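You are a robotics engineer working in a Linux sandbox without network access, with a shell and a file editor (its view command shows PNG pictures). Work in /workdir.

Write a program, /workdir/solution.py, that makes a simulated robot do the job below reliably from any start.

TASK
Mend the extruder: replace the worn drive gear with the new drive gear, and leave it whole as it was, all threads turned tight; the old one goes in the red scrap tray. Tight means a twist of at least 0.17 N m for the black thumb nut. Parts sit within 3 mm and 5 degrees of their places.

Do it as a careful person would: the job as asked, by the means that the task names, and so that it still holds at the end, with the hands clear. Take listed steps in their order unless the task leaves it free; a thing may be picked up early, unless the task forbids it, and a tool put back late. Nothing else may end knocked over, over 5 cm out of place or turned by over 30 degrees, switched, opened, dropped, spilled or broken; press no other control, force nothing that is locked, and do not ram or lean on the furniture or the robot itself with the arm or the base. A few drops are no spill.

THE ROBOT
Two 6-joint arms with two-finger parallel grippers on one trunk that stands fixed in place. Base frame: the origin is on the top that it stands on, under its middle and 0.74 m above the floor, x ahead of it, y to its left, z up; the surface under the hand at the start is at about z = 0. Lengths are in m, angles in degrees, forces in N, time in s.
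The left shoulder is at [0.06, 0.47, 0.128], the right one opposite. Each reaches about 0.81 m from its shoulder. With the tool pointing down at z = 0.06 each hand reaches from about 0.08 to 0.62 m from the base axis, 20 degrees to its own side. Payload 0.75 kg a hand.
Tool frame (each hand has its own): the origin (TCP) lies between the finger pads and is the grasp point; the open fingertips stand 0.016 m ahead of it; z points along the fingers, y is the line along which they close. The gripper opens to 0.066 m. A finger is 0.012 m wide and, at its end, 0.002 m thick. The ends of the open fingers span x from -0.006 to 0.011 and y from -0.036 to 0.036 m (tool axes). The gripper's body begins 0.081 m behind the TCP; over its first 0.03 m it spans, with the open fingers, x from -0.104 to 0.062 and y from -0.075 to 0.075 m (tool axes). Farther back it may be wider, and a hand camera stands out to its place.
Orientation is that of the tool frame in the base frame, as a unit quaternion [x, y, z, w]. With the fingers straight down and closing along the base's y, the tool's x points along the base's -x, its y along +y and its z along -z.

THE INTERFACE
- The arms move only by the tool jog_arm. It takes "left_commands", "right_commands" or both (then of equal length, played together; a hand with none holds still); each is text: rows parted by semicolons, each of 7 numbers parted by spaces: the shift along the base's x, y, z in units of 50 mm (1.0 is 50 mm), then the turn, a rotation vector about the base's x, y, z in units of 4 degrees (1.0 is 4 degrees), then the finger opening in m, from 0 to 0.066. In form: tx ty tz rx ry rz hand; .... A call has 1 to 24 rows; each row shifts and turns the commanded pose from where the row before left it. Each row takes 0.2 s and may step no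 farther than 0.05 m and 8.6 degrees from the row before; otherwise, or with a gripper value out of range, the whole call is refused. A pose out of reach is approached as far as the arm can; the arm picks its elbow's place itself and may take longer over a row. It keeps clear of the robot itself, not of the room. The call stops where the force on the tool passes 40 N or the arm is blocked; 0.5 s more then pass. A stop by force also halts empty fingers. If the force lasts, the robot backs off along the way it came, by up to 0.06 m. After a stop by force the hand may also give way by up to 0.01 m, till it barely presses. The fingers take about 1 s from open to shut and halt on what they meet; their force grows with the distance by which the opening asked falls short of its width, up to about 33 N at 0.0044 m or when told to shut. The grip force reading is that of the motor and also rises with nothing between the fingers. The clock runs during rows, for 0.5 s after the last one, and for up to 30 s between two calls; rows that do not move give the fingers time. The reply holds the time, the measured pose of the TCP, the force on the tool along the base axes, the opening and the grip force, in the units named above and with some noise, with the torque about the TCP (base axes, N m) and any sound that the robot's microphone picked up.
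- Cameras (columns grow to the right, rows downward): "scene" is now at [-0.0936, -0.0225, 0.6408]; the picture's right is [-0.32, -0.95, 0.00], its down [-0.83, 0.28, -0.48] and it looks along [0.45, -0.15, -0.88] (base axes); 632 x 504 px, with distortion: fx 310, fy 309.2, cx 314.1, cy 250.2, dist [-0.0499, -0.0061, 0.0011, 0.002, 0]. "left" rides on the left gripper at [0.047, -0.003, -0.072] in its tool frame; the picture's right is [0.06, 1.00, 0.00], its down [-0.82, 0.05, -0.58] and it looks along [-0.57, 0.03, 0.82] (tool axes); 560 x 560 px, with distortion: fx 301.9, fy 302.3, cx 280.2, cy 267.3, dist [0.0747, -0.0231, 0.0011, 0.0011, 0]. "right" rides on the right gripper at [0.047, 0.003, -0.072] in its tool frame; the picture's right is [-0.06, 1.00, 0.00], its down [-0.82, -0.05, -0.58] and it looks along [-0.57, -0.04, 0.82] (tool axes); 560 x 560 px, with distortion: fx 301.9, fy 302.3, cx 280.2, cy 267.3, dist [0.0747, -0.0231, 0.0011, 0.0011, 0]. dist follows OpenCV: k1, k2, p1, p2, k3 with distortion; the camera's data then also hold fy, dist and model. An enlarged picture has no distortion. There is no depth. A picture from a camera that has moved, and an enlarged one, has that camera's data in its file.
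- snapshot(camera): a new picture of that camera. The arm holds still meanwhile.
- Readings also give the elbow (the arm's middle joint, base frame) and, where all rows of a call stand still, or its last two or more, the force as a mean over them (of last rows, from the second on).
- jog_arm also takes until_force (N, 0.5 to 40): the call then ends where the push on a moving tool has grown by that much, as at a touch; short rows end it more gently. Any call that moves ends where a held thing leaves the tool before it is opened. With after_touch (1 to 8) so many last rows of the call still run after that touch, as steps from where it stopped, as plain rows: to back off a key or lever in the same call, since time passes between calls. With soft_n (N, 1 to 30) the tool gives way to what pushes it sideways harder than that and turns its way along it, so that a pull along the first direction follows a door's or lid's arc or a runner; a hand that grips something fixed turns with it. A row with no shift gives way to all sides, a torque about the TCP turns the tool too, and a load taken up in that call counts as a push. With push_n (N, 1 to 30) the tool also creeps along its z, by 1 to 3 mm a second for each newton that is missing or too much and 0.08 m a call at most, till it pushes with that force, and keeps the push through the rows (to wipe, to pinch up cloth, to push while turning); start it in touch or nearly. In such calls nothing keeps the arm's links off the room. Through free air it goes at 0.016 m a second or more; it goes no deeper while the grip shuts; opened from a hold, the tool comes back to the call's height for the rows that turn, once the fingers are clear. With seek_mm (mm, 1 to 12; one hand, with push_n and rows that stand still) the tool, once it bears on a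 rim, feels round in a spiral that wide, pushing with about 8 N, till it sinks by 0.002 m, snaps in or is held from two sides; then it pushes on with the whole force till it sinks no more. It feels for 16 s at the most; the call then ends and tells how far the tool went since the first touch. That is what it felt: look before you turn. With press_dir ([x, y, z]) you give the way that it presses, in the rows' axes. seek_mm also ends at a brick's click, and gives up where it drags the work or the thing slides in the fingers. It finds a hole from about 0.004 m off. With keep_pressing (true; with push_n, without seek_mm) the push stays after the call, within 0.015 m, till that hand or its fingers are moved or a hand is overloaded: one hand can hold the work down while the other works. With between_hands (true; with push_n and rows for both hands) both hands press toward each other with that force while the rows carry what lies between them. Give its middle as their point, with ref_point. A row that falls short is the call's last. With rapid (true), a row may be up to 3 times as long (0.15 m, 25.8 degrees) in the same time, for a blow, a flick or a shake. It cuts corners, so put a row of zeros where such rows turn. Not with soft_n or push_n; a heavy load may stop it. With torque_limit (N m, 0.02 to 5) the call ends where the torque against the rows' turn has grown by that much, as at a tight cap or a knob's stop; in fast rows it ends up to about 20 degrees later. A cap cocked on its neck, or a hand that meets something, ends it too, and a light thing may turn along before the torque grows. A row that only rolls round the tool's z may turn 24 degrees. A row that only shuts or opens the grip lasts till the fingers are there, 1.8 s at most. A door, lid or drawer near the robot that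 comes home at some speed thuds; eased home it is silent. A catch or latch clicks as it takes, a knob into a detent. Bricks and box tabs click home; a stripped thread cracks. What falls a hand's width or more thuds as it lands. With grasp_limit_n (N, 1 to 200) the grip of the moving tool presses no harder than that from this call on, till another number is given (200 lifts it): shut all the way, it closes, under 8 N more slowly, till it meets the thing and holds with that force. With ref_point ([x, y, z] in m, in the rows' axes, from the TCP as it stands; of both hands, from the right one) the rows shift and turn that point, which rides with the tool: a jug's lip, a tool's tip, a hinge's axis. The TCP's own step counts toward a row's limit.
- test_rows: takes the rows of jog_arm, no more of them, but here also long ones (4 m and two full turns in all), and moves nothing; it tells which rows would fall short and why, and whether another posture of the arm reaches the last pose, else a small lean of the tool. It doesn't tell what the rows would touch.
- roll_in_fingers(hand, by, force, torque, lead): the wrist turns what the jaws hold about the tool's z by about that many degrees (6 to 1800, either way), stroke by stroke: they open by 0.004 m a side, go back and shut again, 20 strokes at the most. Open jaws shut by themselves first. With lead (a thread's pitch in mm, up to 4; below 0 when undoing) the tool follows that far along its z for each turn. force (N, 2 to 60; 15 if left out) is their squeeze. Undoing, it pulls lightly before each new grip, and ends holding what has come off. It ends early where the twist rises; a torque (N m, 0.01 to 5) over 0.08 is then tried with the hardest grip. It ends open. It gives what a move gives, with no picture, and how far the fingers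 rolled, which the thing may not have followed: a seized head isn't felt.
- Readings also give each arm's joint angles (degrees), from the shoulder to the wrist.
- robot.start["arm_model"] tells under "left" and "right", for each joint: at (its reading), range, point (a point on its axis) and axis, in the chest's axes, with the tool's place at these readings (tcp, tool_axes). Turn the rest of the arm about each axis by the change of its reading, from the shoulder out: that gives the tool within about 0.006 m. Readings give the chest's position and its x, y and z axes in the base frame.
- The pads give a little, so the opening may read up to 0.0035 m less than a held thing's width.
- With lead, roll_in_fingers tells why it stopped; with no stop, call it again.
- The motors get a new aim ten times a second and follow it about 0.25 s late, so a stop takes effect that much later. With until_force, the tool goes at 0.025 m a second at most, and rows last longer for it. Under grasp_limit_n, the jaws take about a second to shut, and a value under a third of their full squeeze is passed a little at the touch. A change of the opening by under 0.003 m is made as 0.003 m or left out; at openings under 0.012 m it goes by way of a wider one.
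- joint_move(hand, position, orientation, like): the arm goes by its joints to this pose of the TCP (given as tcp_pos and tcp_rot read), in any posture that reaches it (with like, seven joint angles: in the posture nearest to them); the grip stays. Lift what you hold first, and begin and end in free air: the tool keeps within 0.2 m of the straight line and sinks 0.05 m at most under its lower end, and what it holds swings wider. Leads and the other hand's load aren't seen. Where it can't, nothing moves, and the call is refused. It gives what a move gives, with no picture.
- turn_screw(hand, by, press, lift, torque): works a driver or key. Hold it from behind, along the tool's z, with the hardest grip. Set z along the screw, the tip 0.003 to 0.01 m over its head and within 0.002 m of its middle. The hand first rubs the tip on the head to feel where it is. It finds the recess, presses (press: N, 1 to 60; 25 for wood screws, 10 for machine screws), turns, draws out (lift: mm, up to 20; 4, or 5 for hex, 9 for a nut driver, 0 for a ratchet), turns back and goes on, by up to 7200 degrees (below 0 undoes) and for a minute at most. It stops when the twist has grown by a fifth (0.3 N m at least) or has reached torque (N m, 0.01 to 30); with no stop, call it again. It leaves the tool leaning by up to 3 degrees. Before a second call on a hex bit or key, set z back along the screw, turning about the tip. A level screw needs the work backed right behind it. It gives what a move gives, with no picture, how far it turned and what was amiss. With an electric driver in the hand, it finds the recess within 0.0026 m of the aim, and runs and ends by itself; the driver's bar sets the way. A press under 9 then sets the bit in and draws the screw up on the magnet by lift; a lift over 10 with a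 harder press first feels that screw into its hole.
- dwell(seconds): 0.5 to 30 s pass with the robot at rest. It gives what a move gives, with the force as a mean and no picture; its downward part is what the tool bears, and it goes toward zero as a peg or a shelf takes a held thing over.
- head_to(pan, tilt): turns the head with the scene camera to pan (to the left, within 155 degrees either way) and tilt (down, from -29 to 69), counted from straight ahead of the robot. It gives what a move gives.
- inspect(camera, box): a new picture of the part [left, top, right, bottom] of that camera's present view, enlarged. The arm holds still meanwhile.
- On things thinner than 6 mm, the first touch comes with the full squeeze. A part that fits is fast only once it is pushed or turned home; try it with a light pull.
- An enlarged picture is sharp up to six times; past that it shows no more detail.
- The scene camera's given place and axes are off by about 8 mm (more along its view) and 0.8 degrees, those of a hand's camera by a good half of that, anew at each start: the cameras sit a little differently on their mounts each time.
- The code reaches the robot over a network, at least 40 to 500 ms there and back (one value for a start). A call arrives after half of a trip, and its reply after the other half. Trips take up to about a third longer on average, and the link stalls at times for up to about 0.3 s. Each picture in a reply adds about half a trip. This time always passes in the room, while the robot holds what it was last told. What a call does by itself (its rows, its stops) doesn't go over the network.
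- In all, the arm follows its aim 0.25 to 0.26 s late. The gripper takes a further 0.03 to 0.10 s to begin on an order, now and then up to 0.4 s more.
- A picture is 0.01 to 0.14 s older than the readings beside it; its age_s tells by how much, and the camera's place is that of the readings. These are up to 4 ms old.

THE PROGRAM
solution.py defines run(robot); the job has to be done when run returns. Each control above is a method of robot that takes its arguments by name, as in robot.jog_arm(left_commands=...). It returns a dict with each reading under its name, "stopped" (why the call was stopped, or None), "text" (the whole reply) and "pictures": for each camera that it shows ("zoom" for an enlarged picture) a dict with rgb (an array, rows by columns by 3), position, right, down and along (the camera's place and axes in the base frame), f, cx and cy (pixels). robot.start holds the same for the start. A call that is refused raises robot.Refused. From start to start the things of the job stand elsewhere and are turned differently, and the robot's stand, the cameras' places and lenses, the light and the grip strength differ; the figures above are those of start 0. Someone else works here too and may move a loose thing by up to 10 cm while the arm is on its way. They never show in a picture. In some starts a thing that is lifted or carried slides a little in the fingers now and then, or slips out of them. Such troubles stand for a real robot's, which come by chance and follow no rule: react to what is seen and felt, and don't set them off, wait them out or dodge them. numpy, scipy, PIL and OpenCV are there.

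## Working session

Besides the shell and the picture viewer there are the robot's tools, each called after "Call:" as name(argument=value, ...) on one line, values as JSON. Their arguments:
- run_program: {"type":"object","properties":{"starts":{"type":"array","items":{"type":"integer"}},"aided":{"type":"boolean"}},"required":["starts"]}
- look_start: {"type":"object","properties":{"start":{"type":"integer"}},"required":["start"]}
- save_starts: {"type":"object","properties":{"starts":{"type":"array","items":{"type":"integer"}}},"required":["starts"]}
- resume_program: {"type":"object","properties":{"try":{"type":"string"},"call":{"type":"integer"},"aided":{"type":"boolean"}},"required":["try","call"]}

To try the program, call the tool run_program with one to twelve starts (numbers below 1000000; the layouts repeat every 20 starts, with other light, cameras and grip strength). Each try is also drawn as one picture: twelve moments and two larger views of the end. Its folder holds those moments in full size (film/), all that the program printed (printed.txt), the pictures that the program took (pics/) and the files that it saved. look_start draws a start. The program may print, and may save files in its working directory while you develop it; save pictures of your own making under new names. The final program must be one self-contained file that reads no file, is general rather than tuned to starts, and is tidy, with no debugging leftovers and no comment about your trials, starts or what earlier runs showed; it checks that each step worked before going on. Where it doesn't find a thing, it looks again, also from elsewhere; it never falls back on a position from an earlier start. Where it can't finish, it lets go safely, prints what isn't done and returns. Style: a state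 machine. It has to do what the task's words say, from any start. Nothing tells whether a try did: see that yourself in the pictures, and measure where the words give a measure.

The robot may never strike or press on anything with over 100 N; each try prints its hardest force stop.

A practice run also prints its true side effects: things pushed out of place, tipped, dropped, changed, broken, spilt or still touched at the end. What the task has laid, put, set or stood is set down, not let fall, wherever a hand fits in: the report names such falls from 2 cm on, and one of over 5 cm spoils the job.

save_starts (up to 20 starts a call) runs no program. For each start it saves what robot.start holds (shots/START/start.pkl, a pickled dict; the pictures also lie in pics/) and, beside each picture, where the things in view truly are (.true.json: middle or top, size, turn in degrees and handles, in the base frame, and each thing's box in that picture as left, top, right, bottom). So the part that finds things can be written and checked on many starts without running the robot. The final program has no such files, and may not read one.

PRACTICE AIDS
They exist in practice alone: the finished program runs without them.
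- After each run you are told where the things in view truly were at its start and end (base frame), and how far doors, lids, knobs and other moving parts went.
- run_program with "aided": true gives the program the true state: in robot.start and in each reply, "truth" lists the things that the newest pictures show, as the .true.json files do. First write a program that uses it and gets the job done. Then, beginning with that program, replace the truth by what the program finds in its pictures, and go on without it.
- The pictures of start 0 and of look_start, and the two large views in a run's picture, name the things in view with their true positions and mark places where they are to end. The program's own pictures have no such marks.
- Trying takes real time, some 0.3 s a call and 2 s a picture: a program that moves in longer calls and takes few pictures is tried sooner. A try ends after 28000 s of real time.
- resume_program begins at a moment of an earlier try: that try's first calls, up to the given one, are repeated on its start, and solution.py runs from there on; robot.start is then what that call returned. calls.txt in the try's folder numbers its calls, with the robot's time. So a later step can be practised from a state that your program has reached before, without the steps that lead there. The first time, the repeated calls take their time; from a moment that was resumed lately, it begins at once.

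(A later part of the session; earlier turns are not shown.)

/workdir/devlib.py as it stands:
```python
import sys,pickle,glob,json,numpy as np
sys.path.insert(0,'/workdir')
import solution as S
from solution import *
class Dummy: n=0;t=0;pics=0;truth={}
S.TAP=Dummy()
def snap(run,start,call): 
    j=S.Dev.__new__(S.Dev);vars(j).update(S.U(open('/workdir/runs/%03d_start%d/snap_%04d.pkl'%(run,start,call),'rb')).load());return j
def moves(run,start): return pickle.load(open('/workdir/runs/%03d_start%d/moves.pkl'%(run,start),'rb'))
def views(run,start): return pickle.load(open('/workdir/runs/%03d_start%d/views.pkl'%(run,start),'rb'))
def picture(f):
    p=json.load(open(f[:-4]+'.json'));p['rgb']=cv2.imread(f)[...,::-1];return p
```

```bash
cd /workdir && cat > t4.py <<'E'
from devlib import *
for run,st in((37,5),(37,1),(37,0)):
  M=moves(run,st);print(st)
  for a,b in zip(M,M[1:]):
    if not b['free'] and b['w']<25 and a['side']==b['side'] and abs(a['q'][5]-b['q0'][5])>200:
        d=b['q0']-a['q'];d[5]=0
        print(b['n'],'lead',(a['aim']-a['q'])[:5],'creep',d[:5],'xyz',a['J'][:3]@d,'lag',a['lag'][:5])
E
python3 t4.py
```

```text
5
29 lead [-0.44 -0.71  0.07  0.93 -0.9 ] creep [-0.29  0.18 -0.46  0.74  0.74] xyz [-0.23 -0.66  0.77] lag [ 0.03 -0.72 -0.09  0.09 -0.88]
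36 lead [-0.44 -2.25  0.82  0.9  -1.64] creep [-0.26 -0.33  0.34  0.59  0.65] xyz [-1.38 -3.32  1.16] lag [-0.03 -0.71 -0.12  0.23 -0.89]
43 lead [-0.39 -2.39  1.02  0.83 -1.78] creep [-0.3  -0.36  0.38  0.62  0.61] xyz [-1.22 -3.39  1.24] lag [-0.19 -0.73  0.05  0.56 -1.1 ]
50 lead [-0.25 -2.17  0.81  0.91 -1.56] creep [-0.2  -0.46  0.48  0.47  0.6 ] xyz [-1.73 -3.58  1.55] lag [-0.22 -0.87  0.29  0.71 -1.29]
63 lead [-0.19 -2.2   0.88  0.64 -1.77] creep [-0.18 -0.49  0.62  0.41  0.32] xyz [-1.52 -3.29  1.  ] lag [-0.31 -0.84  0.42  0.82 -1.39]
71 lead [-0.15 -2.22  0.75  0.7  -1.57] creep [-0.07 -0.38  0.27  0.4   0.77] xyz [-2.46 -2.97  1.8 ] lag [-0.26 -1.16  0.56  0.7  -1.68]
78 lead [-0.18 -1.91  0.42  0.7  -1.15] creep [-0.17 -0.56 -0.52  0.38  1.02] xyz [-0.45 -1.11  7.45] lag [-0.26 -1.05  0.57  0.7  -1.65]
1
26 lead [-0.21 -1.45  0.04  0.3  -1.02] creep [ 0.06  0.01 -0.26  0.24  0.62] xyz [-1.65 -0.36  1.39] lag [ 0.04 -1.46  0.41 -0.29 -1.14]
39 lead [-0.33 -1.41  0.97  0.58 -1.54] creep [-0.24 -0.24  0.36  0.52 -0.16] xyz [-0.23 -0.91  0.24] lag [ 0.03 -1.45  0.39 -0.12 -1.12]
47 lead [-0.4  -1.43  0.81  0.9  -1.03] creep [-0.32 -0.07 -0.02  0.69  0.46] xyz [-0.36 -1.35  0.91] lag [-0.2  -1.44  0.51  0.57 -1.19]
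61 lead [-0.16 -1.15  0.82  0.28 -1.17] creep [-0.25 -0.18  0.25 -0.08  0.06] xyz [ 1.58 -2.09  0.2 ] lag [-0.22 -1.19  0.78  0.43 -1.38]
71 lead [-0.06 -1.13  0.26  0.55 -1.42] creep [-0.03 -0.05 -0.11  0.3   0.12] xyz [-0.63  0.44  1.05] lag [-0.11 -1.12  0.57  0.47 -1.31]
80 lead [-0.36 -1.09  0.58  0.36 -1.26] creep [-0.05 -0.16 -0.3   0.1   0.47] xyz [-0.1  -0.22  2.84] lag [-0.24 -1.13  0.55  0.32 -1.37]
0
34 lead [-0.37 -0.47  0.57  0.64 -1.25] creep [-0.19  0.16 -0.38  0.5   0.45] xyz [-0.07 -0.14  0.46] lag [-0.21 -0.46  0.14  0.47 -1.04]
42 lead [-0.19 -2.39  1.    0.27 -1.89] creep [-0.12 -0.47  0.61  0.11  0.2 ] xyz [-0.8  -2.97  1.13] lag [-0.21 -0.8   0.12  0.4  -1.12]
57 lead [-0.29 -0.97  0.5   0.55 -1.16] creep [-0.15  0.01 -0.11  0.57  0.37] xyz [-0.95 -0.49  0.41] lag [-0.13 -0.98  0.61  0.35 -1.3 ]
65 lead [-0.1  -0.97  0.1   0.49 -1.12] creep [-0.1   0.28 -0.66  0.2   0.75] xyz [ 0.15 -0.19  0.89] lag [-0.13 -0.96  0.43  0.34 -1.38]
72 lead [-0.18 -2.29  0.86  0.53 -1.68] creep [-0.13 -0.48  0.48  0.3   0.37] xyz [-1.33 -2.81  1.82] lag [-0.15 -0.95  0.43  0.39 -1.3 ]
296 lead [-0.05 -0.67  1.1  -0.05 -1.89] creep [ 0.11 -0.35  0.86 -0.41 -0.82] xyz [ 0.12 -0.62 -1.24] lag [-0.09 -0.64 -0.09  0.05 -0.8 ]
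308 lead [-0.08 -0.79  1.74  0.29 -2.78] creep [-0.01 -0.87  1.68 -0.09 -1.82] xyz [ 0.2  -0.42 -1.  ] lag [-0.08 -0.79  0.74  0.29 -1.78]
317 lead [-0.11 -1.07  1.43  0.19 -2.41] creep [ 0.04 -0.76  1.45 -0.13 -1.57] xyz [-0.09 -0.25 -0.79] lag [-0.09 -1.15  0.59  0.12 -1.65]
322 lead [-0.25 -1.18  0.62  0.49 -1.67] creep [-0.09 -0.08 -0.1   0.32  0.17] xyz [-0.39  0.01  1.23] lag [-0.09 -1.15  0.59  0.12 -1.65]
324 lead [-0.1  -1.06  1.41  0.13 -2.46] creep [ 0.11 -0.68  1.39 -0.4  -1.61] xyz [ 0.31 -0.13 -1.12] lag [-0.09 -1.15  0.59  0.12 -1.65]
333 lead [-0.1  -1.17  1.65  0.41 -2.71] creep [ 0.02 -0.86  1.64 -0.3  -1.89] xyz [ 0.76 -0.35 -0.8 ] lag [-0.09 -1.18  0.69  0.4  -1.73]
342 lead [-0.06 -1.19  1.69  0.28 -2.85] creep [ 0.09 -0.78  1.57 -0.1  -1.74] xyz [-0.53  0.09 -1.21] lag [-0.08 -1.19  0.68  0.31 -1.83]
347 lead [-0.16 -1.07  0.45  0.51 -1.58] creep [-0.12 -0.09 -0.39  0.1   0.4 ] xyz [ 0.8  -0.14  2.82] lag [-0.08 -1.19  0.68  0.31 -1.83]
350 lead [-0.08 -1.18  1.67  0.33 -2.79] creep [ 0.09 -0.93  1.9  -0.01 -2.07] xyz [-0.95 -0.03 -1.55] lag [-0.08 -1.19  0.68  0.31 -1.83]
```

```bash
cd /workdir && ls && wc -l src/*.py && cat src/a_geometry.py src/b_vision.py
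```

```text
an1.py
an10.py
an11.py
an12.py
an13.py
an14.py
an15.py
an16.py
an17.py
an2.py
an3.py
an4.py
an5.py
an6.py
an7.py
an8.py
an9.py
brief.sh
calib.py
ctl.py
ctl_old.py
dev.py
devlib.py
devrun.py
exp.py
exp1.py
job0.py
kin.py
link.py
load.py
mk.sh
models.py
mont.py
pics
plot.py
runs
shots
solution.py
src
src_v1
start0
t1.py
t2.py
t3.py
t4.py
tmp
vis.py
   94 src/a_geometry.py
  285 src/b_vision.py
  109 src/c_things.py
  236 src/d_arm.py
  593 src/e_job.py
 1317 total
"""Replace the extruder's worn drive gear with the new one.

The scene camera finds the things; the hand cameras then fit edge models to them,
which also calibrates each arm. A state machine takes the extruder apart, scraps the
worn gear and rebuilds the stack, looking before and after every step.

Poses are 4x4 matrices in metres. Angles are in degrees, small lengths in millimetres.
"""
from dataclasses import dataclass
from functools import cached_property, reduce

import cv2
import numpy as np
from numpy.linalg import inv, norm
from scipy.spatial import ConvexHull
from scipy.spatial.transform import Rotation

MM = 1e-3


class Setback(Exception):
    """A step did not go as it should; the job regroups and looks again."""


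# ------------------------------------------------------------------ geometry

def turn(vector):
    return Rotation.from_rotvec(vector, degrees=True).as_matrix()


def rotvec(matrix):
    return Rotation.from_matrix(matrix).as_rotvec(degrees=True)


def pose(rotation=np.eye(3), position=(0, 0, 0)):
    T = np.eye(4)
    T[:3, :3], T[:3, 3] = rotation, position
    return T


def at(x=0, y=0, z=0):
    return pose(position=np.array([x, y, z]) * MM)


def turned(x=0, y=0, z=0):
    return pose(turn([x, y, z]))


def upright(position, yaw):
    return pose(turn([0, 0, yaw]), position)


def raised(T, millimetres):
    return at(z=millimetres) @ T


def apply(T, points):
    return np.asarray(points) @ T[:3, :3].T + T[:3, 3]


def unit(vectors):
    return vectors / norm(vectors, axis=-1, keepdims=True)


def gap(A, B):
    """The shift (mm) and turn (degrees) from pose A to pose B, along the outer axes."""
    return np.r_[(B[:3, 3] - A[:3, 3]) / MM, rotvec(B[:3, :3] @ A[:3, :3].T)]


def moved(T, step):
    return pose(turn(step[3:]) @ T[:3, :3], T[:3, 3] + step[:3] * MM)


def heading(T):
    return np.degrees(np.arctan2(T[1, 0] - T[0, 1], T[0, 0] + T[1, 1]))


def tilt(T):
    return np.degrees(np.arccos(np.clip(T[2, 2], -1, 1)))


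def wrapped(angle):
    return (angle + 180) % 360 - 180


def angle_about(axis, a, b):
    """The turn about the axis that takes direction a towards direction b."""
    return np.degrees(np.arctan2(axis @ np.cross(a, b), a @ b - (a @ axis) * (b @ axis)))


def variances(*sigmas):
    return np.diag(np.square(np.hstack(sigmas).astype(float)))


# ------------------------------------------------------------------ vision

class View:
    """A picture without distortion, with the pose of its camera and what blocks its sight."""
    COARSE = 3

    def __init__(self, picture):
        rgb = np.ascontiguousarray(picture["rgb"])
        self.f, self.centre = picture["f"], np.array([picture["cx"], picture["cy"]], float)
        if picture.get("dist") is not None:
            ideal = np.array([[self.f, 0, self.centre[0]], [0, self.f, self.centre[1]], [0, 0, 1]])
            lens = ideal.copy()
            lens[1, 1] = picture["fy"]
            rgb = cv2.undistort(rgb, lens, np.array(picture["dist"], float), None, ideal)
        self.rgb, self.size = rgb, np.array(rgb.shape[1::-1])
        self.image = cv2.GaussianBlur(np.sqrt(rgb.astype(np.float32) + 8) * 16, (0, 0), 0.9)
        axes = np.array([picture["right"], picture["down"], picture["along"]]).T
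        self.pose = pose(Rotation.from_matrix(axes).as_matrix(), picture["position"])
        self.blockers = []

    @property
    def eye(self):
        return self.pose[:3, 3]

    def project(self, points):
        local = apply(inv(self.pose), points)
        return local[..., :2] / np.maximum(local[..., 2:], 1e-3) * self.f + self.centre

    def rays(self, pixels):
        flat = (np.asarray(pixels, float) - self.centre) / self.f
        return unit(np.insert(flat, 2, 1, axis=-1) @ self.pose[:3, :3].T)

    def at_height(self, pixels, z):
        rays = self.rays(pixels)
        return self.eye + rays * (z - self.eye[2]) / np.minimum(rays[..., 2:], -0.05)

    @cached_property
    def edge_maps(self):
        """Coarse maps of edge strength, one for each of twelve directions."""
        small = cv2.resize(self.image, None, fx=1 / self.COARSE, fy=1 / self.COARSE, interpolation=cv2.INTER_AREA)
        gx, gy = cv2.Sobel(small, cv2.CV_32F, 1, 0) / 8, cv2.Sobel(small, cv2.CV_32F, 0, 1) / 8
        size = norm(np.hypot(gx, gy), axis=2)
        maps = []
        for angle in np.arange(12) * np.pi / 12:
            along = norm(gx * np.cos(angle) + gy * np.sin(angle), axis=2)
            maps.append(cv2.GaussianBlur((along / (size + 1e-3)) ** 8 * size ** 2 / (size ** 2 + 100), (0, 0), 1))
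        return np.array(maps, np.float32)

    @cached_property
    def balanced(self):
        """The picture scaled so that the grey of the table is (1, 1, 1)."""
        rgb = cv2.GaussianBlur(self.rgb.astype(np.float32), (0, 0), 0.7)
        grey = (rgb.min(axis=2) > 0.6 * rgb.max(axis=2)) & (rgb.max(axis=2) > 70)
        return (rgb + 4) / (np.median(rgb[grey], axis=0) + 4 if grey.any() else 128)

    def patches(self, colour, z):
        """Centre and side lengths (mm, longer first) of each patch of a colour that lies at height z."""
        mask = colour(*np.moveaxis(self.balanced, 2, 0)).astype(np.uint8)
        mask = cv2.morphologyEx(mask, cv2.MORPH_CLOSE, np.ones((3, 3), np.uint8))
        found = []
        for outline in cv2.findContours(mask, cv2.RETR_EXTERNAL, cv2.CHAIN_APPROX_NONE)[0]:
            if len(outline) >= 8:
                points = self.at_height(outline[:, 0], z)[:, :2] / MM
                centre, sides, _ = cv2.minAreaRect(points.astype(np.float32))
                found.append((np.r_[np.array(centre) * MM, z], np.sort(sides)[::-1]))
        return found


class Shape:
    """Edges to look for in a picture, and convex solids that hide edges. Built in millimetres."""

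    def __init__(self):
        self.solids, self.marks, self.tubes, self.bores = [], [], [], []

    def solid(self, corners):
        self.solids.append(ConvexHull(np.array(corners, float) * MM).equations)

    def line(self, a, b, face1=(0, 0, 0), face2=(0, 0, 0), radius=0, step=1.5, trim=0.8):
        """An edge between two faces, given by their normals; it may be rounded."""
        a, b = np.array(a, float), np.array(b, float)
        length, along = norm(b - a), unit(b - a)
        for u in np.linspace(trim, length - trim, max(2, int((length - 2 * trim) / step))):
            self.marks.append([*(a + u * along) * MM, *along, *face1, *face2, radius * MM, 1])

    def box(self, low, high, radius=0, step=1.5, edges=True):
        ends, inset = np.array([low, high], float), 0.15 + 0.35 * radius
        self.solid(np.stack(np.meshgrid(*(ends + [[inset], [-inset]]).T), -1).reshape(-1, 3))
        for axis, i, j in np.ndindex(3 * edges, 2, 2):
            u, v = (axis + 1) % 3, (axis + 2) % 3
            face1, face2 = np.eye(3)[u] * (2 * i - 1), np.eye(3)[v] * (2 * j - 1)
            edge = ends.copy()
            edge[:, u], edge[:, v] = ends[i, u], ends[j, v]
            self.line(*(edge - radius * (face1 + face2)), face1, face2, radius, step, 0.8 + radius)

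    def ring(self, x, y, z, radius, count=24, weight=1):
        for a in np.arange(count) * 2 * np.pi / count:
            point = np.array([x + radius * np.cos(a), y + radius * np.sin(a), z]) * MM
            self.marks.append([*point, -np.sin(a), np.cos(a), 0, 0, 0, 0, 0, 0, 0, 0, weight])

    def rod(self, x, y, z0, z1, radius, weight=1):
        self.solid([[x + (radius - 0.1) * np.cos(a), y + (radius - 0.1) * np.sin(a), z]
                    for a in np.arange(16) * np.pi / 8 for z in (z0 + 0.1, z1 - 0.1)])
        for z in np.linspace(z0 + 0.7, z1 - 0.7, max(2, int((z1 - z0) / 1.5))) if weight else ():
            self.tubes.append([x * MM, y * MM, z * MM, radius * MM, weight])

    def bore(self, x, z0, z1, radius, weight=1):
        """A hole right through: its upper rim, and the lower one as far as it shows inside."""
        self.ring(x, 0, z1, radius, weight=weight)
        self.bores.append([x * MM, z0 * MM, z1 * MM, radius * MM, weight])

    def star(self, teeth, root, tip, z0, z1, step):
        a = np.arange(2 * teeth) * np.pi / teeth
        corners = np.c_[np.cos(a), np.sin(a), 0 * a] * np.tile([tip, root], teeth)[:, None]
        for p, q in zip(corners, np.roll(corners, -1, axis=0)):
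            flank = unit(np.cross(q - p, [0, 0, 1]))
            self.line(p + [0, 0, z1], q + [0, 0, z1], step=step, trim=0.6)
            self.line(p + [0, 0, z0], q + [0, 0, z0], flank, (0, 0, -1), step=step, trim=0.6)
        self.rod(0, 0, z0, z1, root, weight=0)

    def hides(self, eye, points, margin=0):
        hidden = np.zeros(len(points), bool)
        for planes in self.solids:
            start, rate = planes[:, :3] @ eye + planes[:, 3] - margin, (points - eye) @ planes[:, :3].T
            with np.errstate(divide="ignore", invalid="ignore"):
                t = -start / rate
            enter, leave = np.where(rate < 0, t, 0).max(axis=1), np.where(rate > 0, t, 1).min(axis=1)
            hidden |= np.maximum(enter, 0) < np.minimum(leave, 1)
        return hidden

    def edges(self, eye):
        """Rows of point, direction and weight for the edges that show from the eye."""
        marks = np.array(self.marks)
        points, along, face1, face2 = (marks[:, k:k + 3] for k in (0, 3, 6, 9))
        sight = unit(eye - points)
        front1, front2 = (sight * face1).sum(axis=1), (sight * face2).sum(axis=1)
        shows = ~face1.any(axis=1) | (front1 * front2 < 0) | ((marks[:, 12] == 0) & (front1 > 0) & (front2 > 0))
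        side = unit(np.cross(along, sight))
        side *= np.sign((side * (face1 + face2)).sum(axis=1, keepdims=True))
        rows = [np.c_[points + side * marks[:, 12:13], along, marks[:, 13]][shows]]
        if self.tubes:
            tubes = np.array(self.tubes)
            towards = eye[:2] - tubes[:, :2]
            c = np.minimum(tubes[:, 3:4] / norm(towards, axis=1, keepdims=True), 1)
            for sign in (1, -1):
                rim = unit(towards) * c + sign * unit(towards)[:, ::-1] * [-1, 1] * np.sqrt(1 - c * c)
                rows.append(np.c_[tubes[:, :2] + rim * tubes[:, 3:4], tubes[:, 2],
                                  np.tile([0, 0, 1], (len(tubes), 1)), tubes[:, 4]][c[:, 0] < 0.5])
        rows = np.vstack(rows)
        rows = [rows[~self.hides(eye, rows[:, :3])]]
        a = np.arange(24) * np.pi / 12
        for x, z0, z1, radius, weight in self.bores:
            rim = np.c_[x + radius * np.cos(a), radius * np.sin(a), z0 + 0 * a]
            mouth = rim + (eye - rim) * (z1 - z0) / (eye[2] - z0)
            inside = (np.hypot(mouth[:, 0] - x, mouth[:, 1]) < radius - 0.3 * MM) & (eye[2] > z1)
            rows.append(np.c_[rim, -np.sin(a), np.cos(a), 0 * a, weight + 0 * a][inside])
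        return np.vstack(rows)


def joined(*members):
    """One shape from several, each given with its shift."""
    whole = Shape()
    for shape, T in members:
        shift = T[:3, 3]
        whole.solids += [np.c_[planes[:, :3], planes[:, 3] - planes[:, :3] @ shift] for planes in shape.solids]
        whole.marks += [[*(row[:3] + shift), *row[3:]] for row in shape.marks]
        whole.tubes += [[*(row[:3] + shift), *row[3:]] for row in shape.tubes]
    return whole


def visible(view, shape, T, blockers):
    eye = apply(inv(T), view.eye)
    rows = shape.edges(eye)
    points = apply(T, rows[:, :3])
    pixels = view.project(points)
    shows = ((pixels > 4) & (pixels < view.size - 5)).all(axis=1)
    shows &= norm(np.cross(rows[:, 3:6], unit(eye - rows[:, :3])), axis=1) > 0.15
    for blocker, B in [*view.blockers, *blockers]:
        shows &= ~blocker.hides(apply(inv(B), view.eye), apply(inv(B), points), 0.7 * MM)
    return rows[shows, :3], rows[shows, 3:6], rows[shows, 6]


def in_picture(view, T, points, along):
    pixels = view.project(apply(T, points))
    tangents = unit(view.project(apply(T, points + 1e-4 * along)) - pixels)
    return pixels, tangents, tangents[:, ::-1] * [-1, 1]


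def nearest_edges(view, pixels, tangents, normals, sigma):
    """Distance along each normal to the likeliest edge in the picture, and its strength (0 to 1)."""
    reach = int(np.ceil(2.5 * sigma)) + 1
    steps = np.arange(-reach - 2, reach + 3)[None, :, None] * normals[:, None]
    profile = 0
    for offset in (-2, 0, 2):
        grid = ((pixels + offset * tangents)[:, None] + steps).astype(np.float32)
        profile = profile + cv2.remap(view.image, grid, None, cv2.INTER_LINEAR, borderMode=cv2.BORDER_REPLICATE) / 3
    slope = norm(profile[:, 2:] - profile[:, :-2], axis=2) / 2
    a, b, c = slope[:, :-2], slope[:, 1:-1], slope[:, 2:]
    distance = np.arange(-reach, reach + 1) + np.clip(0.5 * (a - c) / np.minimum(a - 2 * b + c, -1e-6), -0.5, 0.5)
    strength = np.where((b >= a) & (b > c), b * b / (b * b + 36), 0)
    best = np.arange(len(pixels)), np.argmax(strength * np.exp(-distance ** 2 / (2 * sigma ** 2)), axis=1)
    return distance[best], strength[best]


@dataclass
class Search:
    """A shape to be found in a view near a guessed pose.

    The doubt gives the spread of the guess about the pivot, along and about the shape's
    own axes. Every fit returns a pose and the share of the edges that it explains.
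    """
    view: View
    shape: Shape
    guess: np.ndarray
    pivot: np.ndarray
    doubt: tuple
    blockers: tuple = ()

    def fit(self, T, sigmas=(10, 7, 5, 3.5, 2.5, 2, 1.5, 1.5)):
        view, pivot = self.view, self.pivot
        prior = 1 / np.r_[np.array(self.doubt[:3]) * MM, np.radians(self.doubt[3:])] ** 2
        for k, sigma in enumerate(sigmas):
            if k % 3 == 0:
                points, along, weights = visible(view, self.shape, T, self.blockers)
                if len(points) < 25:
                    return T, 0.0
            pixels, tangents, normals = in_picture(view, T, points, along)
            distance, strength = nearest_edges(view, pixels, tangents, normals, sigma)
            to_camera = inv(view.pose) @ T
            local = apply(to_camera, points)
            slope = np.c_[normals, -(normals * local[:, :2]).sum(axis=1) / local[:, 2]] * view.f / local[:, 2:]
            slope = slope @ to_camera[:3, :3]
            J = np.c_[slope, np.cross(points - pivot, slope)]
            X = inv(self.guess) @ T
            strayed = np.r_[apply(X, pivot) - pivot, np.radians(rotvec(X[:3, :3]))]
            step = np.zeros(6)
            for scale in (sigma, 0.7 * sigma, 0.5 * sigma):
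                w = weights * strength / (1 + ((distance - J @ step) / scale) ** 2) ** 2 / max(2, sigma) ** 2
                step = np.linalg.solve(J.T @ (J * w[:, None]) + np.diag(prior), J.T @ (w * distance) - prior * strayed)
            R = turn(np.degrees(step[3:]))
            T = T @ pose(R, pivot - R @ pivot + step[:3])
        return T, float(np.average(strength * np.exp(-(distance - J @ step) ** 2 / 2.9), weights=weights))

    def shifts(self, T, reach, count):
        """Poses shifted across the picture, by up to reach mm, where the outline meets edges; each with a merit."""
        view, k = self.view, View.COARSE
        points, along, weights = visible(view, self.shape, T, self.blockers)
        if len(points) < 25:
            return []
        pixels, _, normals = in_picture(view, T, points, along)
        middle = apply(T, self.pivot)
        distance = norm(middle - view.eye)
        r = int(min(reach * MM / distance * view.f, 240) / k) + 1
        maps = np.pad(view.edge_maps, ((0, 0), (r + 1, r + 1), (r + 1, r + 1)), constant_values=0.1)
        directions = np.round(np.arctan2(normals[:, 1], normals[:, 0]) / np.pi * 12).astype(int) % 12
        merit = np.zeros((2 * r + 1, 2 * r + 1), np.float32)
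        for (x, y), d, w in zip(np.round((pixels - 1) / k).astype(int) + 1, directions, weights / weights.sum()):
            merit += w * maps[d, y:y + 2 * r + 1, x:x + 2 * r + 1]
        peaks = np.argwhere(merit >= cv2.dilate(merit, np.ones((5, 5))))
        found = []
        for y, x in sorted(peaks, key=lambda p: -merit[p[0], p[1]])[:count]:
            ray = view.rays(view.project(middle) + (np.array([x, y]) - r) * k)
            found.append((pose(position=view.eye + ray * distance - middle) @ T, merit[y, x]))
        return found

    def scan(self, starts, reach, count=6):
        """The best fit among the likeliest shifts of several starting poses."""
        shifted = [found for T in starts for found in self.shifts(T, reach, max(2, count // len(starts)))]
        fits = [self.fit(T) for T, _ in sorted(shifted, key=lambda found: -found[1])[:count]]
        return max(fits, key=lambda found: found[1], default=(self.guess, 0.0))

    def swung(self, T, x=0, y=0, z=0):
        return T @ pose(position=self.pivot) @ turned(x, y, z) @ pose(position=-self.pivot)

    def locate(self, reach, good=0.68, rounds=8):
        """Fit from the guess, then from ever more starts round it until the fit is good."""
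        random, best = np.random.default_rng(0), self.fit(self.guess)
        for k in range(rounds):
            if best[1] > good:
                break
            base, spread = (best[0], 0.3) if k % 3 == 2 else (self.guess, 0.8)
            starts = [self.swung(base, *random.normal(size=3) * self.doubt[3:] * spread) for _ in range(5)]
            best = max(best, self.scan([base, *starts], reach, 5), key=lambda found: found[1])
        return self.fit(best[0], (3, 2, 1.5, 1.5))
```

```bash
cd /workdir && cat src/c_things.py src/d_arm.py
```

```text
# ------------------------------------------------------------------ the things

PAD = 3.5            # middle of the finger pads along the tool's x
TIPS = 16            # the fingertips along the tool's z
MIDDLE = at(z=80)    # middle of the stack, in the extruder's frame


def body_shape():
    """The extruder without its loose parts; x runs from the pin past the shaft to the stud."""
    shape = Shape()
    shape.box((-65, -50, 0), (65, 50, 11.6), radius=0.6, step=3)
    shape.box((-27.35, -27.35, 11.6), (27.35, 27.35, 22.4))
    shape.box((-21, -21, 8), (21, 21, 52), edges=False)
    shape.box((-31.05, -21, 51.8), (31.05, 21, 57.7), radius=1.4)
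    for x, y in ((1, 1), (1, -1), (-1, 1), (-1, -1)):
        shape.ring(15.55 * x, 15.55 * y, 58.2, 2.42, 12)
    for x, radius, foot, top in ((-24, 3.05, 79.5, 87.9), (0, 2.55, 62, 87.9), (24, 3.05, 79.5, 102.4)):
        shape.rod(x, 0, foot, top - 3, radius)
        shape.ring(x, 0, top, 1.95, 16)
    for x in (-24, 24):
        shape.rod(x, 0, 58, 78.8, 4.5, weight=0.3)
    shape.ring(-12.9, 0, 64, 4.7, weight=0.5)
    return shape


def cover_shape():
    shape = Shape()
    shape.box((-34, -15, 0), (34, 15, 10))
    for x in (-24, 0, 24):
        shape.bore(x, 0, 10, 3.25)
    return shape


def nut_shape():
    shape = Shape()
    shape.star(24, 11.6, 12.25, 4.4, 14, step=0.5)
    shape.bore(0, 0, 14, 3.3)
    return shape


def gear_shape():
    shape = Shape()
    shape.star(17, 9.05, 10.8, 8.3, 20, step=0.7)
    shape.bore(0, 0, 20, 2.75, weight=2)
    shape.rod(0, 0, 0, 8, 7, weight=0)
    return shape


def leaflet_shape():
    """The leaning board of the leaflet, from the middle of its foot."""
    shape = Shape()
    corners = np.array([[0, -210, 0], [0, 210, 0], [140, 210, 265], [140, -210, 265]])
    for a, b in zip(corners, np.roll(corners, -1, axis=0)):
        shape.line(a, b, step=12)
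    return shape


def finger_shape(opening):
    shape = Shape()
    y = opening / MM / 2 - 0.05
    a, b, c = np.array([[PAD + 5.04, y, TIPS], [PAD - 5.04, y, TIPS], [PAD + 5.04, y + 1.6, TIPS]])
    inner, outer = np.array([-7.8, 2.2, -22]), np.array([4, 10.5, -22])
    roots = [b + 2.5 * inner, c + 2.5 * outer, a + [10, 5.5, -55], b + [-19.5, 26.25, -55]]
    for side in (-1, 1):
        mirror = np.array([1, side, 1])
        for start, end, step in ((a, b, 0.6), (a, c, 0.35), (b, b + inner, 1), (c, c + 0.7 * outer, 1)):
            shape.line(start * mirror, end * mirror, step=step, trim=step)
        shape.solid(np.array([a, b, c, *roots]) * mirror + [0, 0.1 * side, -0.1])
    return shape


def red(r, g, b):
    return (r > 1.5 * g) & (r > 1.35 * b)


def blue(r, g, b):
    return (b > 1.5 * r) & (b > 1.15 * g)


def gold(r, g, b):
    return (r > 1.7 * b) & (g > 1.3 * b) & (g > 0.5 * r)


def black(r, g, b):
    return np.maximum(np.maximum(r, g), b) < 0.5


@dataclass(eq=False)
class Part:
    name: str
    shape: Shape
    colour: object
    seat: np.ndarray     # its pose in the extruder's frame
    entry: float         # height over the seat at which it meets the tip of its post
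    height: float
    width: float         # between the fingers
    tips: float          # height of the fingertips when they grip it
    lean: float          # of the tool, by preference
    tooth: float = 0     # angle from tooth to tooth; none if it is not round


OVERHEAD = -28           # the lean that puts the hand's camera on the axis of what it holds
BODY = body_shape()
NUT = Part("thumb nut", nut_shape(), black, at(24, 0, 89), 13, 14, 23.4, 4.5, OVERHEAD, 15)
COVER = Part("cover", cover_shape(), red, at(0, 0, 79), 23, 10, 29.6, 2, 0)
WORN_GEAR = Part("worn gear", gear_shape(), red, at(0, 0, 58), 29.5, 20, 20.4, 9, 0, 360 / 17)
NEW_GEAR = Part("new gear", gear_shape(), gold, at(0, 0, 58), 29.5, 20, 20.4, 9, OVERHEAD, 360 / 17)


# ------------------------------------------------------------------ an arm

JOINTS = [0, 1, 3, 4, 5, 6]                   # the six that move
SHOULDER, ELBOW, PITCH, ROLL = 1, 2, 4, 5
ROW_UNITS = np.array([50, 50, 50, 4, 4, 4.0])
ROW_GRAIN = np.array([0.1, 0.1, 0.1, 0.04, 0.04, 0.04])    # the robot rounds finer steps
GRIPPER_LOW, GRIPPER_HIGH = np.array([-104, -75, -140]), np.array([62, 75, -81])


def grained(row):
    return np.round(row / ROW_GRAIN) * ROW_GRAIN


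class Arm:
    """Kinematics, calibration and motion of one arm.

    q holds the joint readings. The calibration (six joint offsets, then the shift and turn of
    the camera on its mount) makes true poses of them. The joints trail their aim by a bias
    and, in the direction of travel, by a dead band; both are learnt from every free move.
    """

    def __init__(self, robot, side):
        self.robot, self.side = robot, side
        model, chest = robot.start["arm_model"][side], np.array(robot.start["chest position"])
        self.zero, self.limits = np.array(model["at"])[JOINTS], np.array(model["range"])[JOINTS]
        self.points, self.axes = np.array(model["point"])[JOINTS] + chest, unit(np.array(model["axis"])[JOINTS])
        self.home = pose(Rotation.from_matrix(np.array(model["tool_axes"]).T).as_matrix(), model["tcp"] + chest)
        self.base, self.roll_sign = self.points[SHOULDER], -np.sign(self.axes[ROLL] @ self.home[:3, 2])
        self.calibration, self.calibrated = np.zeros(12), False
        self.lag = np.array([0, -1, -0.2, 0, 0, 0, 0.1, 1.15, 0.3, 0, 0, 0])
        self.lag_doubt = variances(0.08, 0.4, 0.3, 0.1, 0.1, 0.15, 0.05, 0.3, 0.15, 0, 0, 0)
        self.read(robot.start)
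        self.opening = round(self.width * MM, 3)
        self.mount = inv(self.pose) @ View(robot.start["pictures"][side]).pose
        self.command = self.pose
        lag = np.cross(self.command[:3, 2], [0, 0, -1])
        if norm(lag) < 0.03:                  # it has been told to point straight down
            self.command = moved(self.command, np.r_[0, 0, 0, np.degrees(lag)])
        self.aim = self.inverse(self.command)

    def forward(self, q):
        """The tool's pose and the Jacobian (mm and degrees a degree) at these joint angles."""
        T, axes, points = np.eye(4), [], []
        for R, axis, point in zip(turn(self.axes * (q - self.zero)[:, None]), self.axes, self.points):
            axes.append(T[:3, :3] @ axis)
            points.append(apply(T, point))
            T = T @ pose(R, point - R @ point)
        T = T @ self.home
        return T, np.c_[np.radians(np.cross(axes, T[:3, 3] - points)) / MM, axes].T

    def inverse(self, T):
        """Joint readings that put the tool at T, or stretch the arm towards it."""
        a, elbow, wrist = self.axes, self.points[ELBOW], self.points[PITCH]
        upper, fore, target = elbow - self.base, wrist - elbow, apply(T @ inv(self.home), wrist) - self.base
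        bend = (target @ target - upper @ upper - fore @ fore) / (2 * norm(upper) * norm(fore))
        d = np.zeros(6)
        d[2] = np.degrees(np.arccos(np.clip(bend, -1, 0.985))) - angle_about(a[2], upper, fore)
        d[0] = angle_about(a[0], upper + fore, target)
        d[1] = angle_about(a[1], upper + turn(a[2] * d[2]) @ fore, turn(-a[0] * d[0]) @ target)
        rest = turn(-a[2] * d[2]) @ turn(-a[1] * d[1]) @ turn(-a[0] * d[0]) @ T[:3, :3] @ self.home[:3, :3].T
        d[4] = np.degrees(np.arccos(np.clip(a[3] @ rest @ a[5], -1, 1))) - angle_about(a[4], a[3], a[5])
        d[3] = angle_about(a[3], turn(a[4] * d[4]) @ a[5], rest @ a[5])
        d[5] = angle_about(a[5], a[4], turn(-a[4] * d[4]) @ turn(-a[3] * d[3]) @ rest @ a[4])
        return wrapped(self.zero + d - self.calibration[:6])

    def strain(self, T):
        """How awkward it is to hold the tool at T; infinite where the arm cannot."""
        q = self.inverse(T)
        slack = np.minimum(q - self.limits[:, 0], self.limits[:, 1] - q)
        if q[ELBOW] < 28 or q[PITCH] < 12 or slack.min() < 8:
            return np.inf
        return np.square(np.maximum([60 - q[ELBOW], q[ELBOW] - 130, 40 - q[PITCH], 30 - slack.min()], 0) / 12).sum()

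    @property
    def pose(self):
        return self.forward(self.q + self.calibration[:6])[0]

    def roll(self, T=None):
        """The last joint's angle, now or at T, counted anticlockwise as seen from behind the tool."""
        return (self.q if T is None else self.inverse(T))[ROLL] * self.roll_sign

    def read(self, reply):
        q = np.array(reply[f"{self.side}_joint angles"])[JOINTS]
        T = pose(Rotation.from_quat(reply[f"{self.side}_tcp_rot"]).as_matrix(), reply[f"{self.side}_tcp_pos"])
        self.q = q + self.correction(q, T, np.full(6, 0.04))
        self.width = reply[f"{self.side}_opening"] / MM
        self.twist = reply[f"{self.side}_wrist_torque"][2]

    def correction(self, q, T, freedom):
        """The change of q, of about the given size for each joint, that brings the tool closer to T."""
        F, J = self.forward(q)
        return np.linalg.solve(J.T @ J / 0.01 + np.diag(freedom ** -2.0), J.T @ gap(F, T) / 0.01)

    def jog(self, rows, aim, hold=2, **options):
        """Play rows of shift (mm) and turn (degrees) that end at this joint aim. Returns what stopped them, if anything."""
        rows = [*rows, *[np.zeros(6)] * hold]
        for k in range(0, len(rows), 24):
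            text = ";".join(" ".join(f"{v:.4f}" for v in (*row / ROW_UNITS, self.opening)) for row in rows[k:k + 24])
            reply = self.robot.jog_arm(**{f"{self.side}_commands": text}, **options)
            self.read(reply)
            if reply["stopped"]:
                self.aim, self.command = self.q, self.forward(self.q)[0]
                self.lag_doubt[:6, :6] += np.eye(6) * 0.3 ** 2
                return reply["stopped"]
        self.aim, self.command = aim, reduce(moved, rows, self.command)
        return None

    def send(self, aims, **options):
        rows, T = [], self.command
        for q in aims:
            N = self.forward(q)[0]
            step = gap(T, N)
            for left in range(int(max(norm(step[:3]) / 49, norm(step[3:]) / 8.5)) + 1, 0, -1):
                rows.append(grained(gap(T, N) / left))
                T = moved(T, rows[-1])
        return self.jog(rows, aims[-1], **options)

    def spin(self, angle, pace=22, **options):
        """Turn the last joint alone, anticlockwise as seen from behind the tool, by at most pace degrees a row."""
        count = int(abs(angle) / pace) + 1
        rows = [grained(np.r_[0, 0, 0, -self.command[:3, 2] * angle / count])] * count
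        self.lag_doubt[:6, :6] += variances(np.full(6, abs(angle) / 2000))
        return self.jog(rows, self.aim + np.eye(6)[ROLL] * angle * self.roll_sign, **options)

    def follow(self, way, free, **options):
        """Drive the joints through these readings, making up for their lag."""
        start = q = self.q
        bias, band = self.lag[:6], np.maximum(self.lag[6:], 0)
        side, run, aims = np.clip((self.aim - q - bias) / (band + 1e-6), -1, 1), np.zeros(6), []
        for goal in way:
            step = goal - q
            new_side = np.where(abs(step) > 0.02, np.sign(step), 0)
            if np.abs((new_side - side) * band).max() > 0.4:
                aims.append(q + bias + new_side * band)
            aims.append(goal + bias + new_side * band)
            q, side, run = goal, new_side, np.where(run * step < 0, 0, run) + step
        stopped = self.send(aims, **options)
        drift = min(0.4, 0.07 + 0.01 * np.abs(self.q - start)[:ROLL].max())
        self.lag_doubt[:6, :6] += variances(np.array([0.3, 1, 0.6, 0.3, 0.5, 0.5]) * drift)
        if free and not stopped:
            to_joints, H = inv(self.forward(self.q)[1]), np.c_[np.eye(6), np.diag(side)]
            noise = to_joints @ variances(0.5, 0.5, 0.5, 0.2, 0.2, 0.2) @ to_joints.T
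            noise += variances(np.where(np.abs(run) > 0.15, 0, band) + 0.03)
            gain = self.lag_doubt @ H.T @ inv(H @ self.lag_doubt @ H.T + noise)
            self.lag = np.clip(self.lag + gain @ (self.aim - self.q - H @ self.lag), -3, 3)
            self.lag_doubt = self.lag_doubt - gain @ H @ self.lag_doubt
        return stopped

    def route(self, stops, step=25):
        """Joint readings along straight lines through the stops, at most step mm apart."""
        offsets, way, here, poses = self.calibration[:6], [self.q], self.pose[:3, 3], []
        for T in stops:
            q0, q1, shift = way[-1], self.inverse(T), T[:3, 3] - here
            count = int(max(norm(shift) / MM / step, np.abs(q1 - q0).max() / 8)) + 1
            for u in np.arange(1, count + 1) / count:
                poses.append(pose(self.forward(q0 + u * (q1 - q0) + offsets)[0][:3, :3], here + u * shift))
                way.append(self.inverse(poses[-1]))
            here = T[:3, 3]
        way, freedom = np.array(way[1:]), np.full(6, 2.0)
        if np.abs(way[:, SHOULDER] - self.q[SHOULDER]).max() < 0.4:    # not worth crossing its dead band
            way[:, SHOULDER], freedom[SHOULDER] = self.q[SHOULDER], 1e-4
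        if way[-1, ELBOW] < 15:
            raise Setback(f"the {self.side} arm does not reach so far")
        return [q + np.clip(self.correction(q + offsets, T, freedom), -1.5, 1.5) for q, T in zip(way, poses)]

    def go(self, *stops, step=25):
        """Move through free air."""
        stopped = self.follow(self.route(stops, step), free=True)
        if stopped:
            raise Setback(f"the {self.side} arm was stopped: {stopped}")

    def push(self, *stops, step=3, **options):
        """Move while in touch with something. Returns why the move was stopped, if it was."""
        return self.follow(self.route(stops, step), free=False, **options)

    def settle(self, T, across=0.8, height=2, tries=5):
        """Go to T, and again until the tool rests that close (mm) to it."""
        for _ in range(tries):
            miss = gap(self.pose, T)
            if norm(miss[:2]) < across and abs(miss[2]) < height and norm(miss[3:]) < 1.2:
                return
            self.go(T, step=8)

    def set_fingers(self, millimetres):
        self.opening = millimetres * MM
        self.jog([], self.aim, hold=3 if millimetres else 1)

    def camera(self, q, calibration):
        return self.forward(q + calibration[:6])[0] @ moved(self.mount, calibration[6:])

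    def look(self, point=None, half=280):
        """A view of so many pixels to each side of a point; without a point, of the whole picture."""
        camera = self.camera(self.q, self.calibration)
        local = np.array([0, 0, 1]) if point is None else apply(inv(camera), point)
        x, y = np.clip(local[:2] / local[2] * 302 + [280, 267], half, 560 - half).astype(int).tolist()
        view = View(self.robot.inspect(camera=self.side, box=[x - half, y - half, x + half, y + half])["pictures"]["zoom"])
        view.pose, view.blockers = camera, [(finger_shape(self.width * MM), self.pose)]
        return view

    def sight_fingers(self):
        """Where the camera sees the point between the fingertips, in its own frame."""
        tip = np.array([PAD, 0, TIPS]) * MM
        view = self.look(apply(self.pose, tip), 150)
        fingers, view.blockers = view.blockers[0][0], []
        search = Search(view, fingers, self.pose, tip, (2, 2, 2, 0.3, 0.3, 0.3))
        T, score = max(search.fit(self.pose), search.scan([self.pose], 6), key=lambda found: found[1])
        return apply(inv(view.pose) @ T, tip) if score > 0.4 else None

    def calibrate(self, sightings, extruder, doubt, tip=None):
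        """Fit the calibration to sightings (q, pose in the camera) of the extruder and to the fingertips.

        Returns the extruder's pose and how badly the sightings agree with it.
        """
        sigmas = np.array([2, 1.5, 1.5, 2.5, 2.5, 2.5, 4, 4, 4, 0.4, 0.4, 0.4, doubt, doubt, 1.5])

        def placed(x):
            return upright(np.r_[extruder[:2, 3] + x[12:14] * MM, 0], heading(extruder) + x[14])

        def misses(x):
            rows = [x / sigmas]
            if tip is not None:
                rows.append((apply(moved(self.mount, x[6:12]), tip) / MM - [PAD, 0, TIPS]) / [0.2, 0.2, 0.3])
            for q, seen in sightings:
                miss = gap(placed(x) @ MIDDLE, self.camera(q, x[:12]) @ seen @ MIDDLE)
                rows.append(miss / [0.3, 0.3, 0.6, 0.15, 0.15, 0.12])
            return np.hstack(rows)

        x = np.zeros(15)
        for _ in range(4):
            miss = misses(x)
            J = np.array([misses(x + d) - miss for d in 1e-3 * np.eye(15)]).T / 1e-3
            x = x - np.linalg.lstsq(J, miss, rcond=None)[0]
        self.calibration = x[:12]
        return placed(x), np.sqrt(np.mean(misses(x) ** 2))
```

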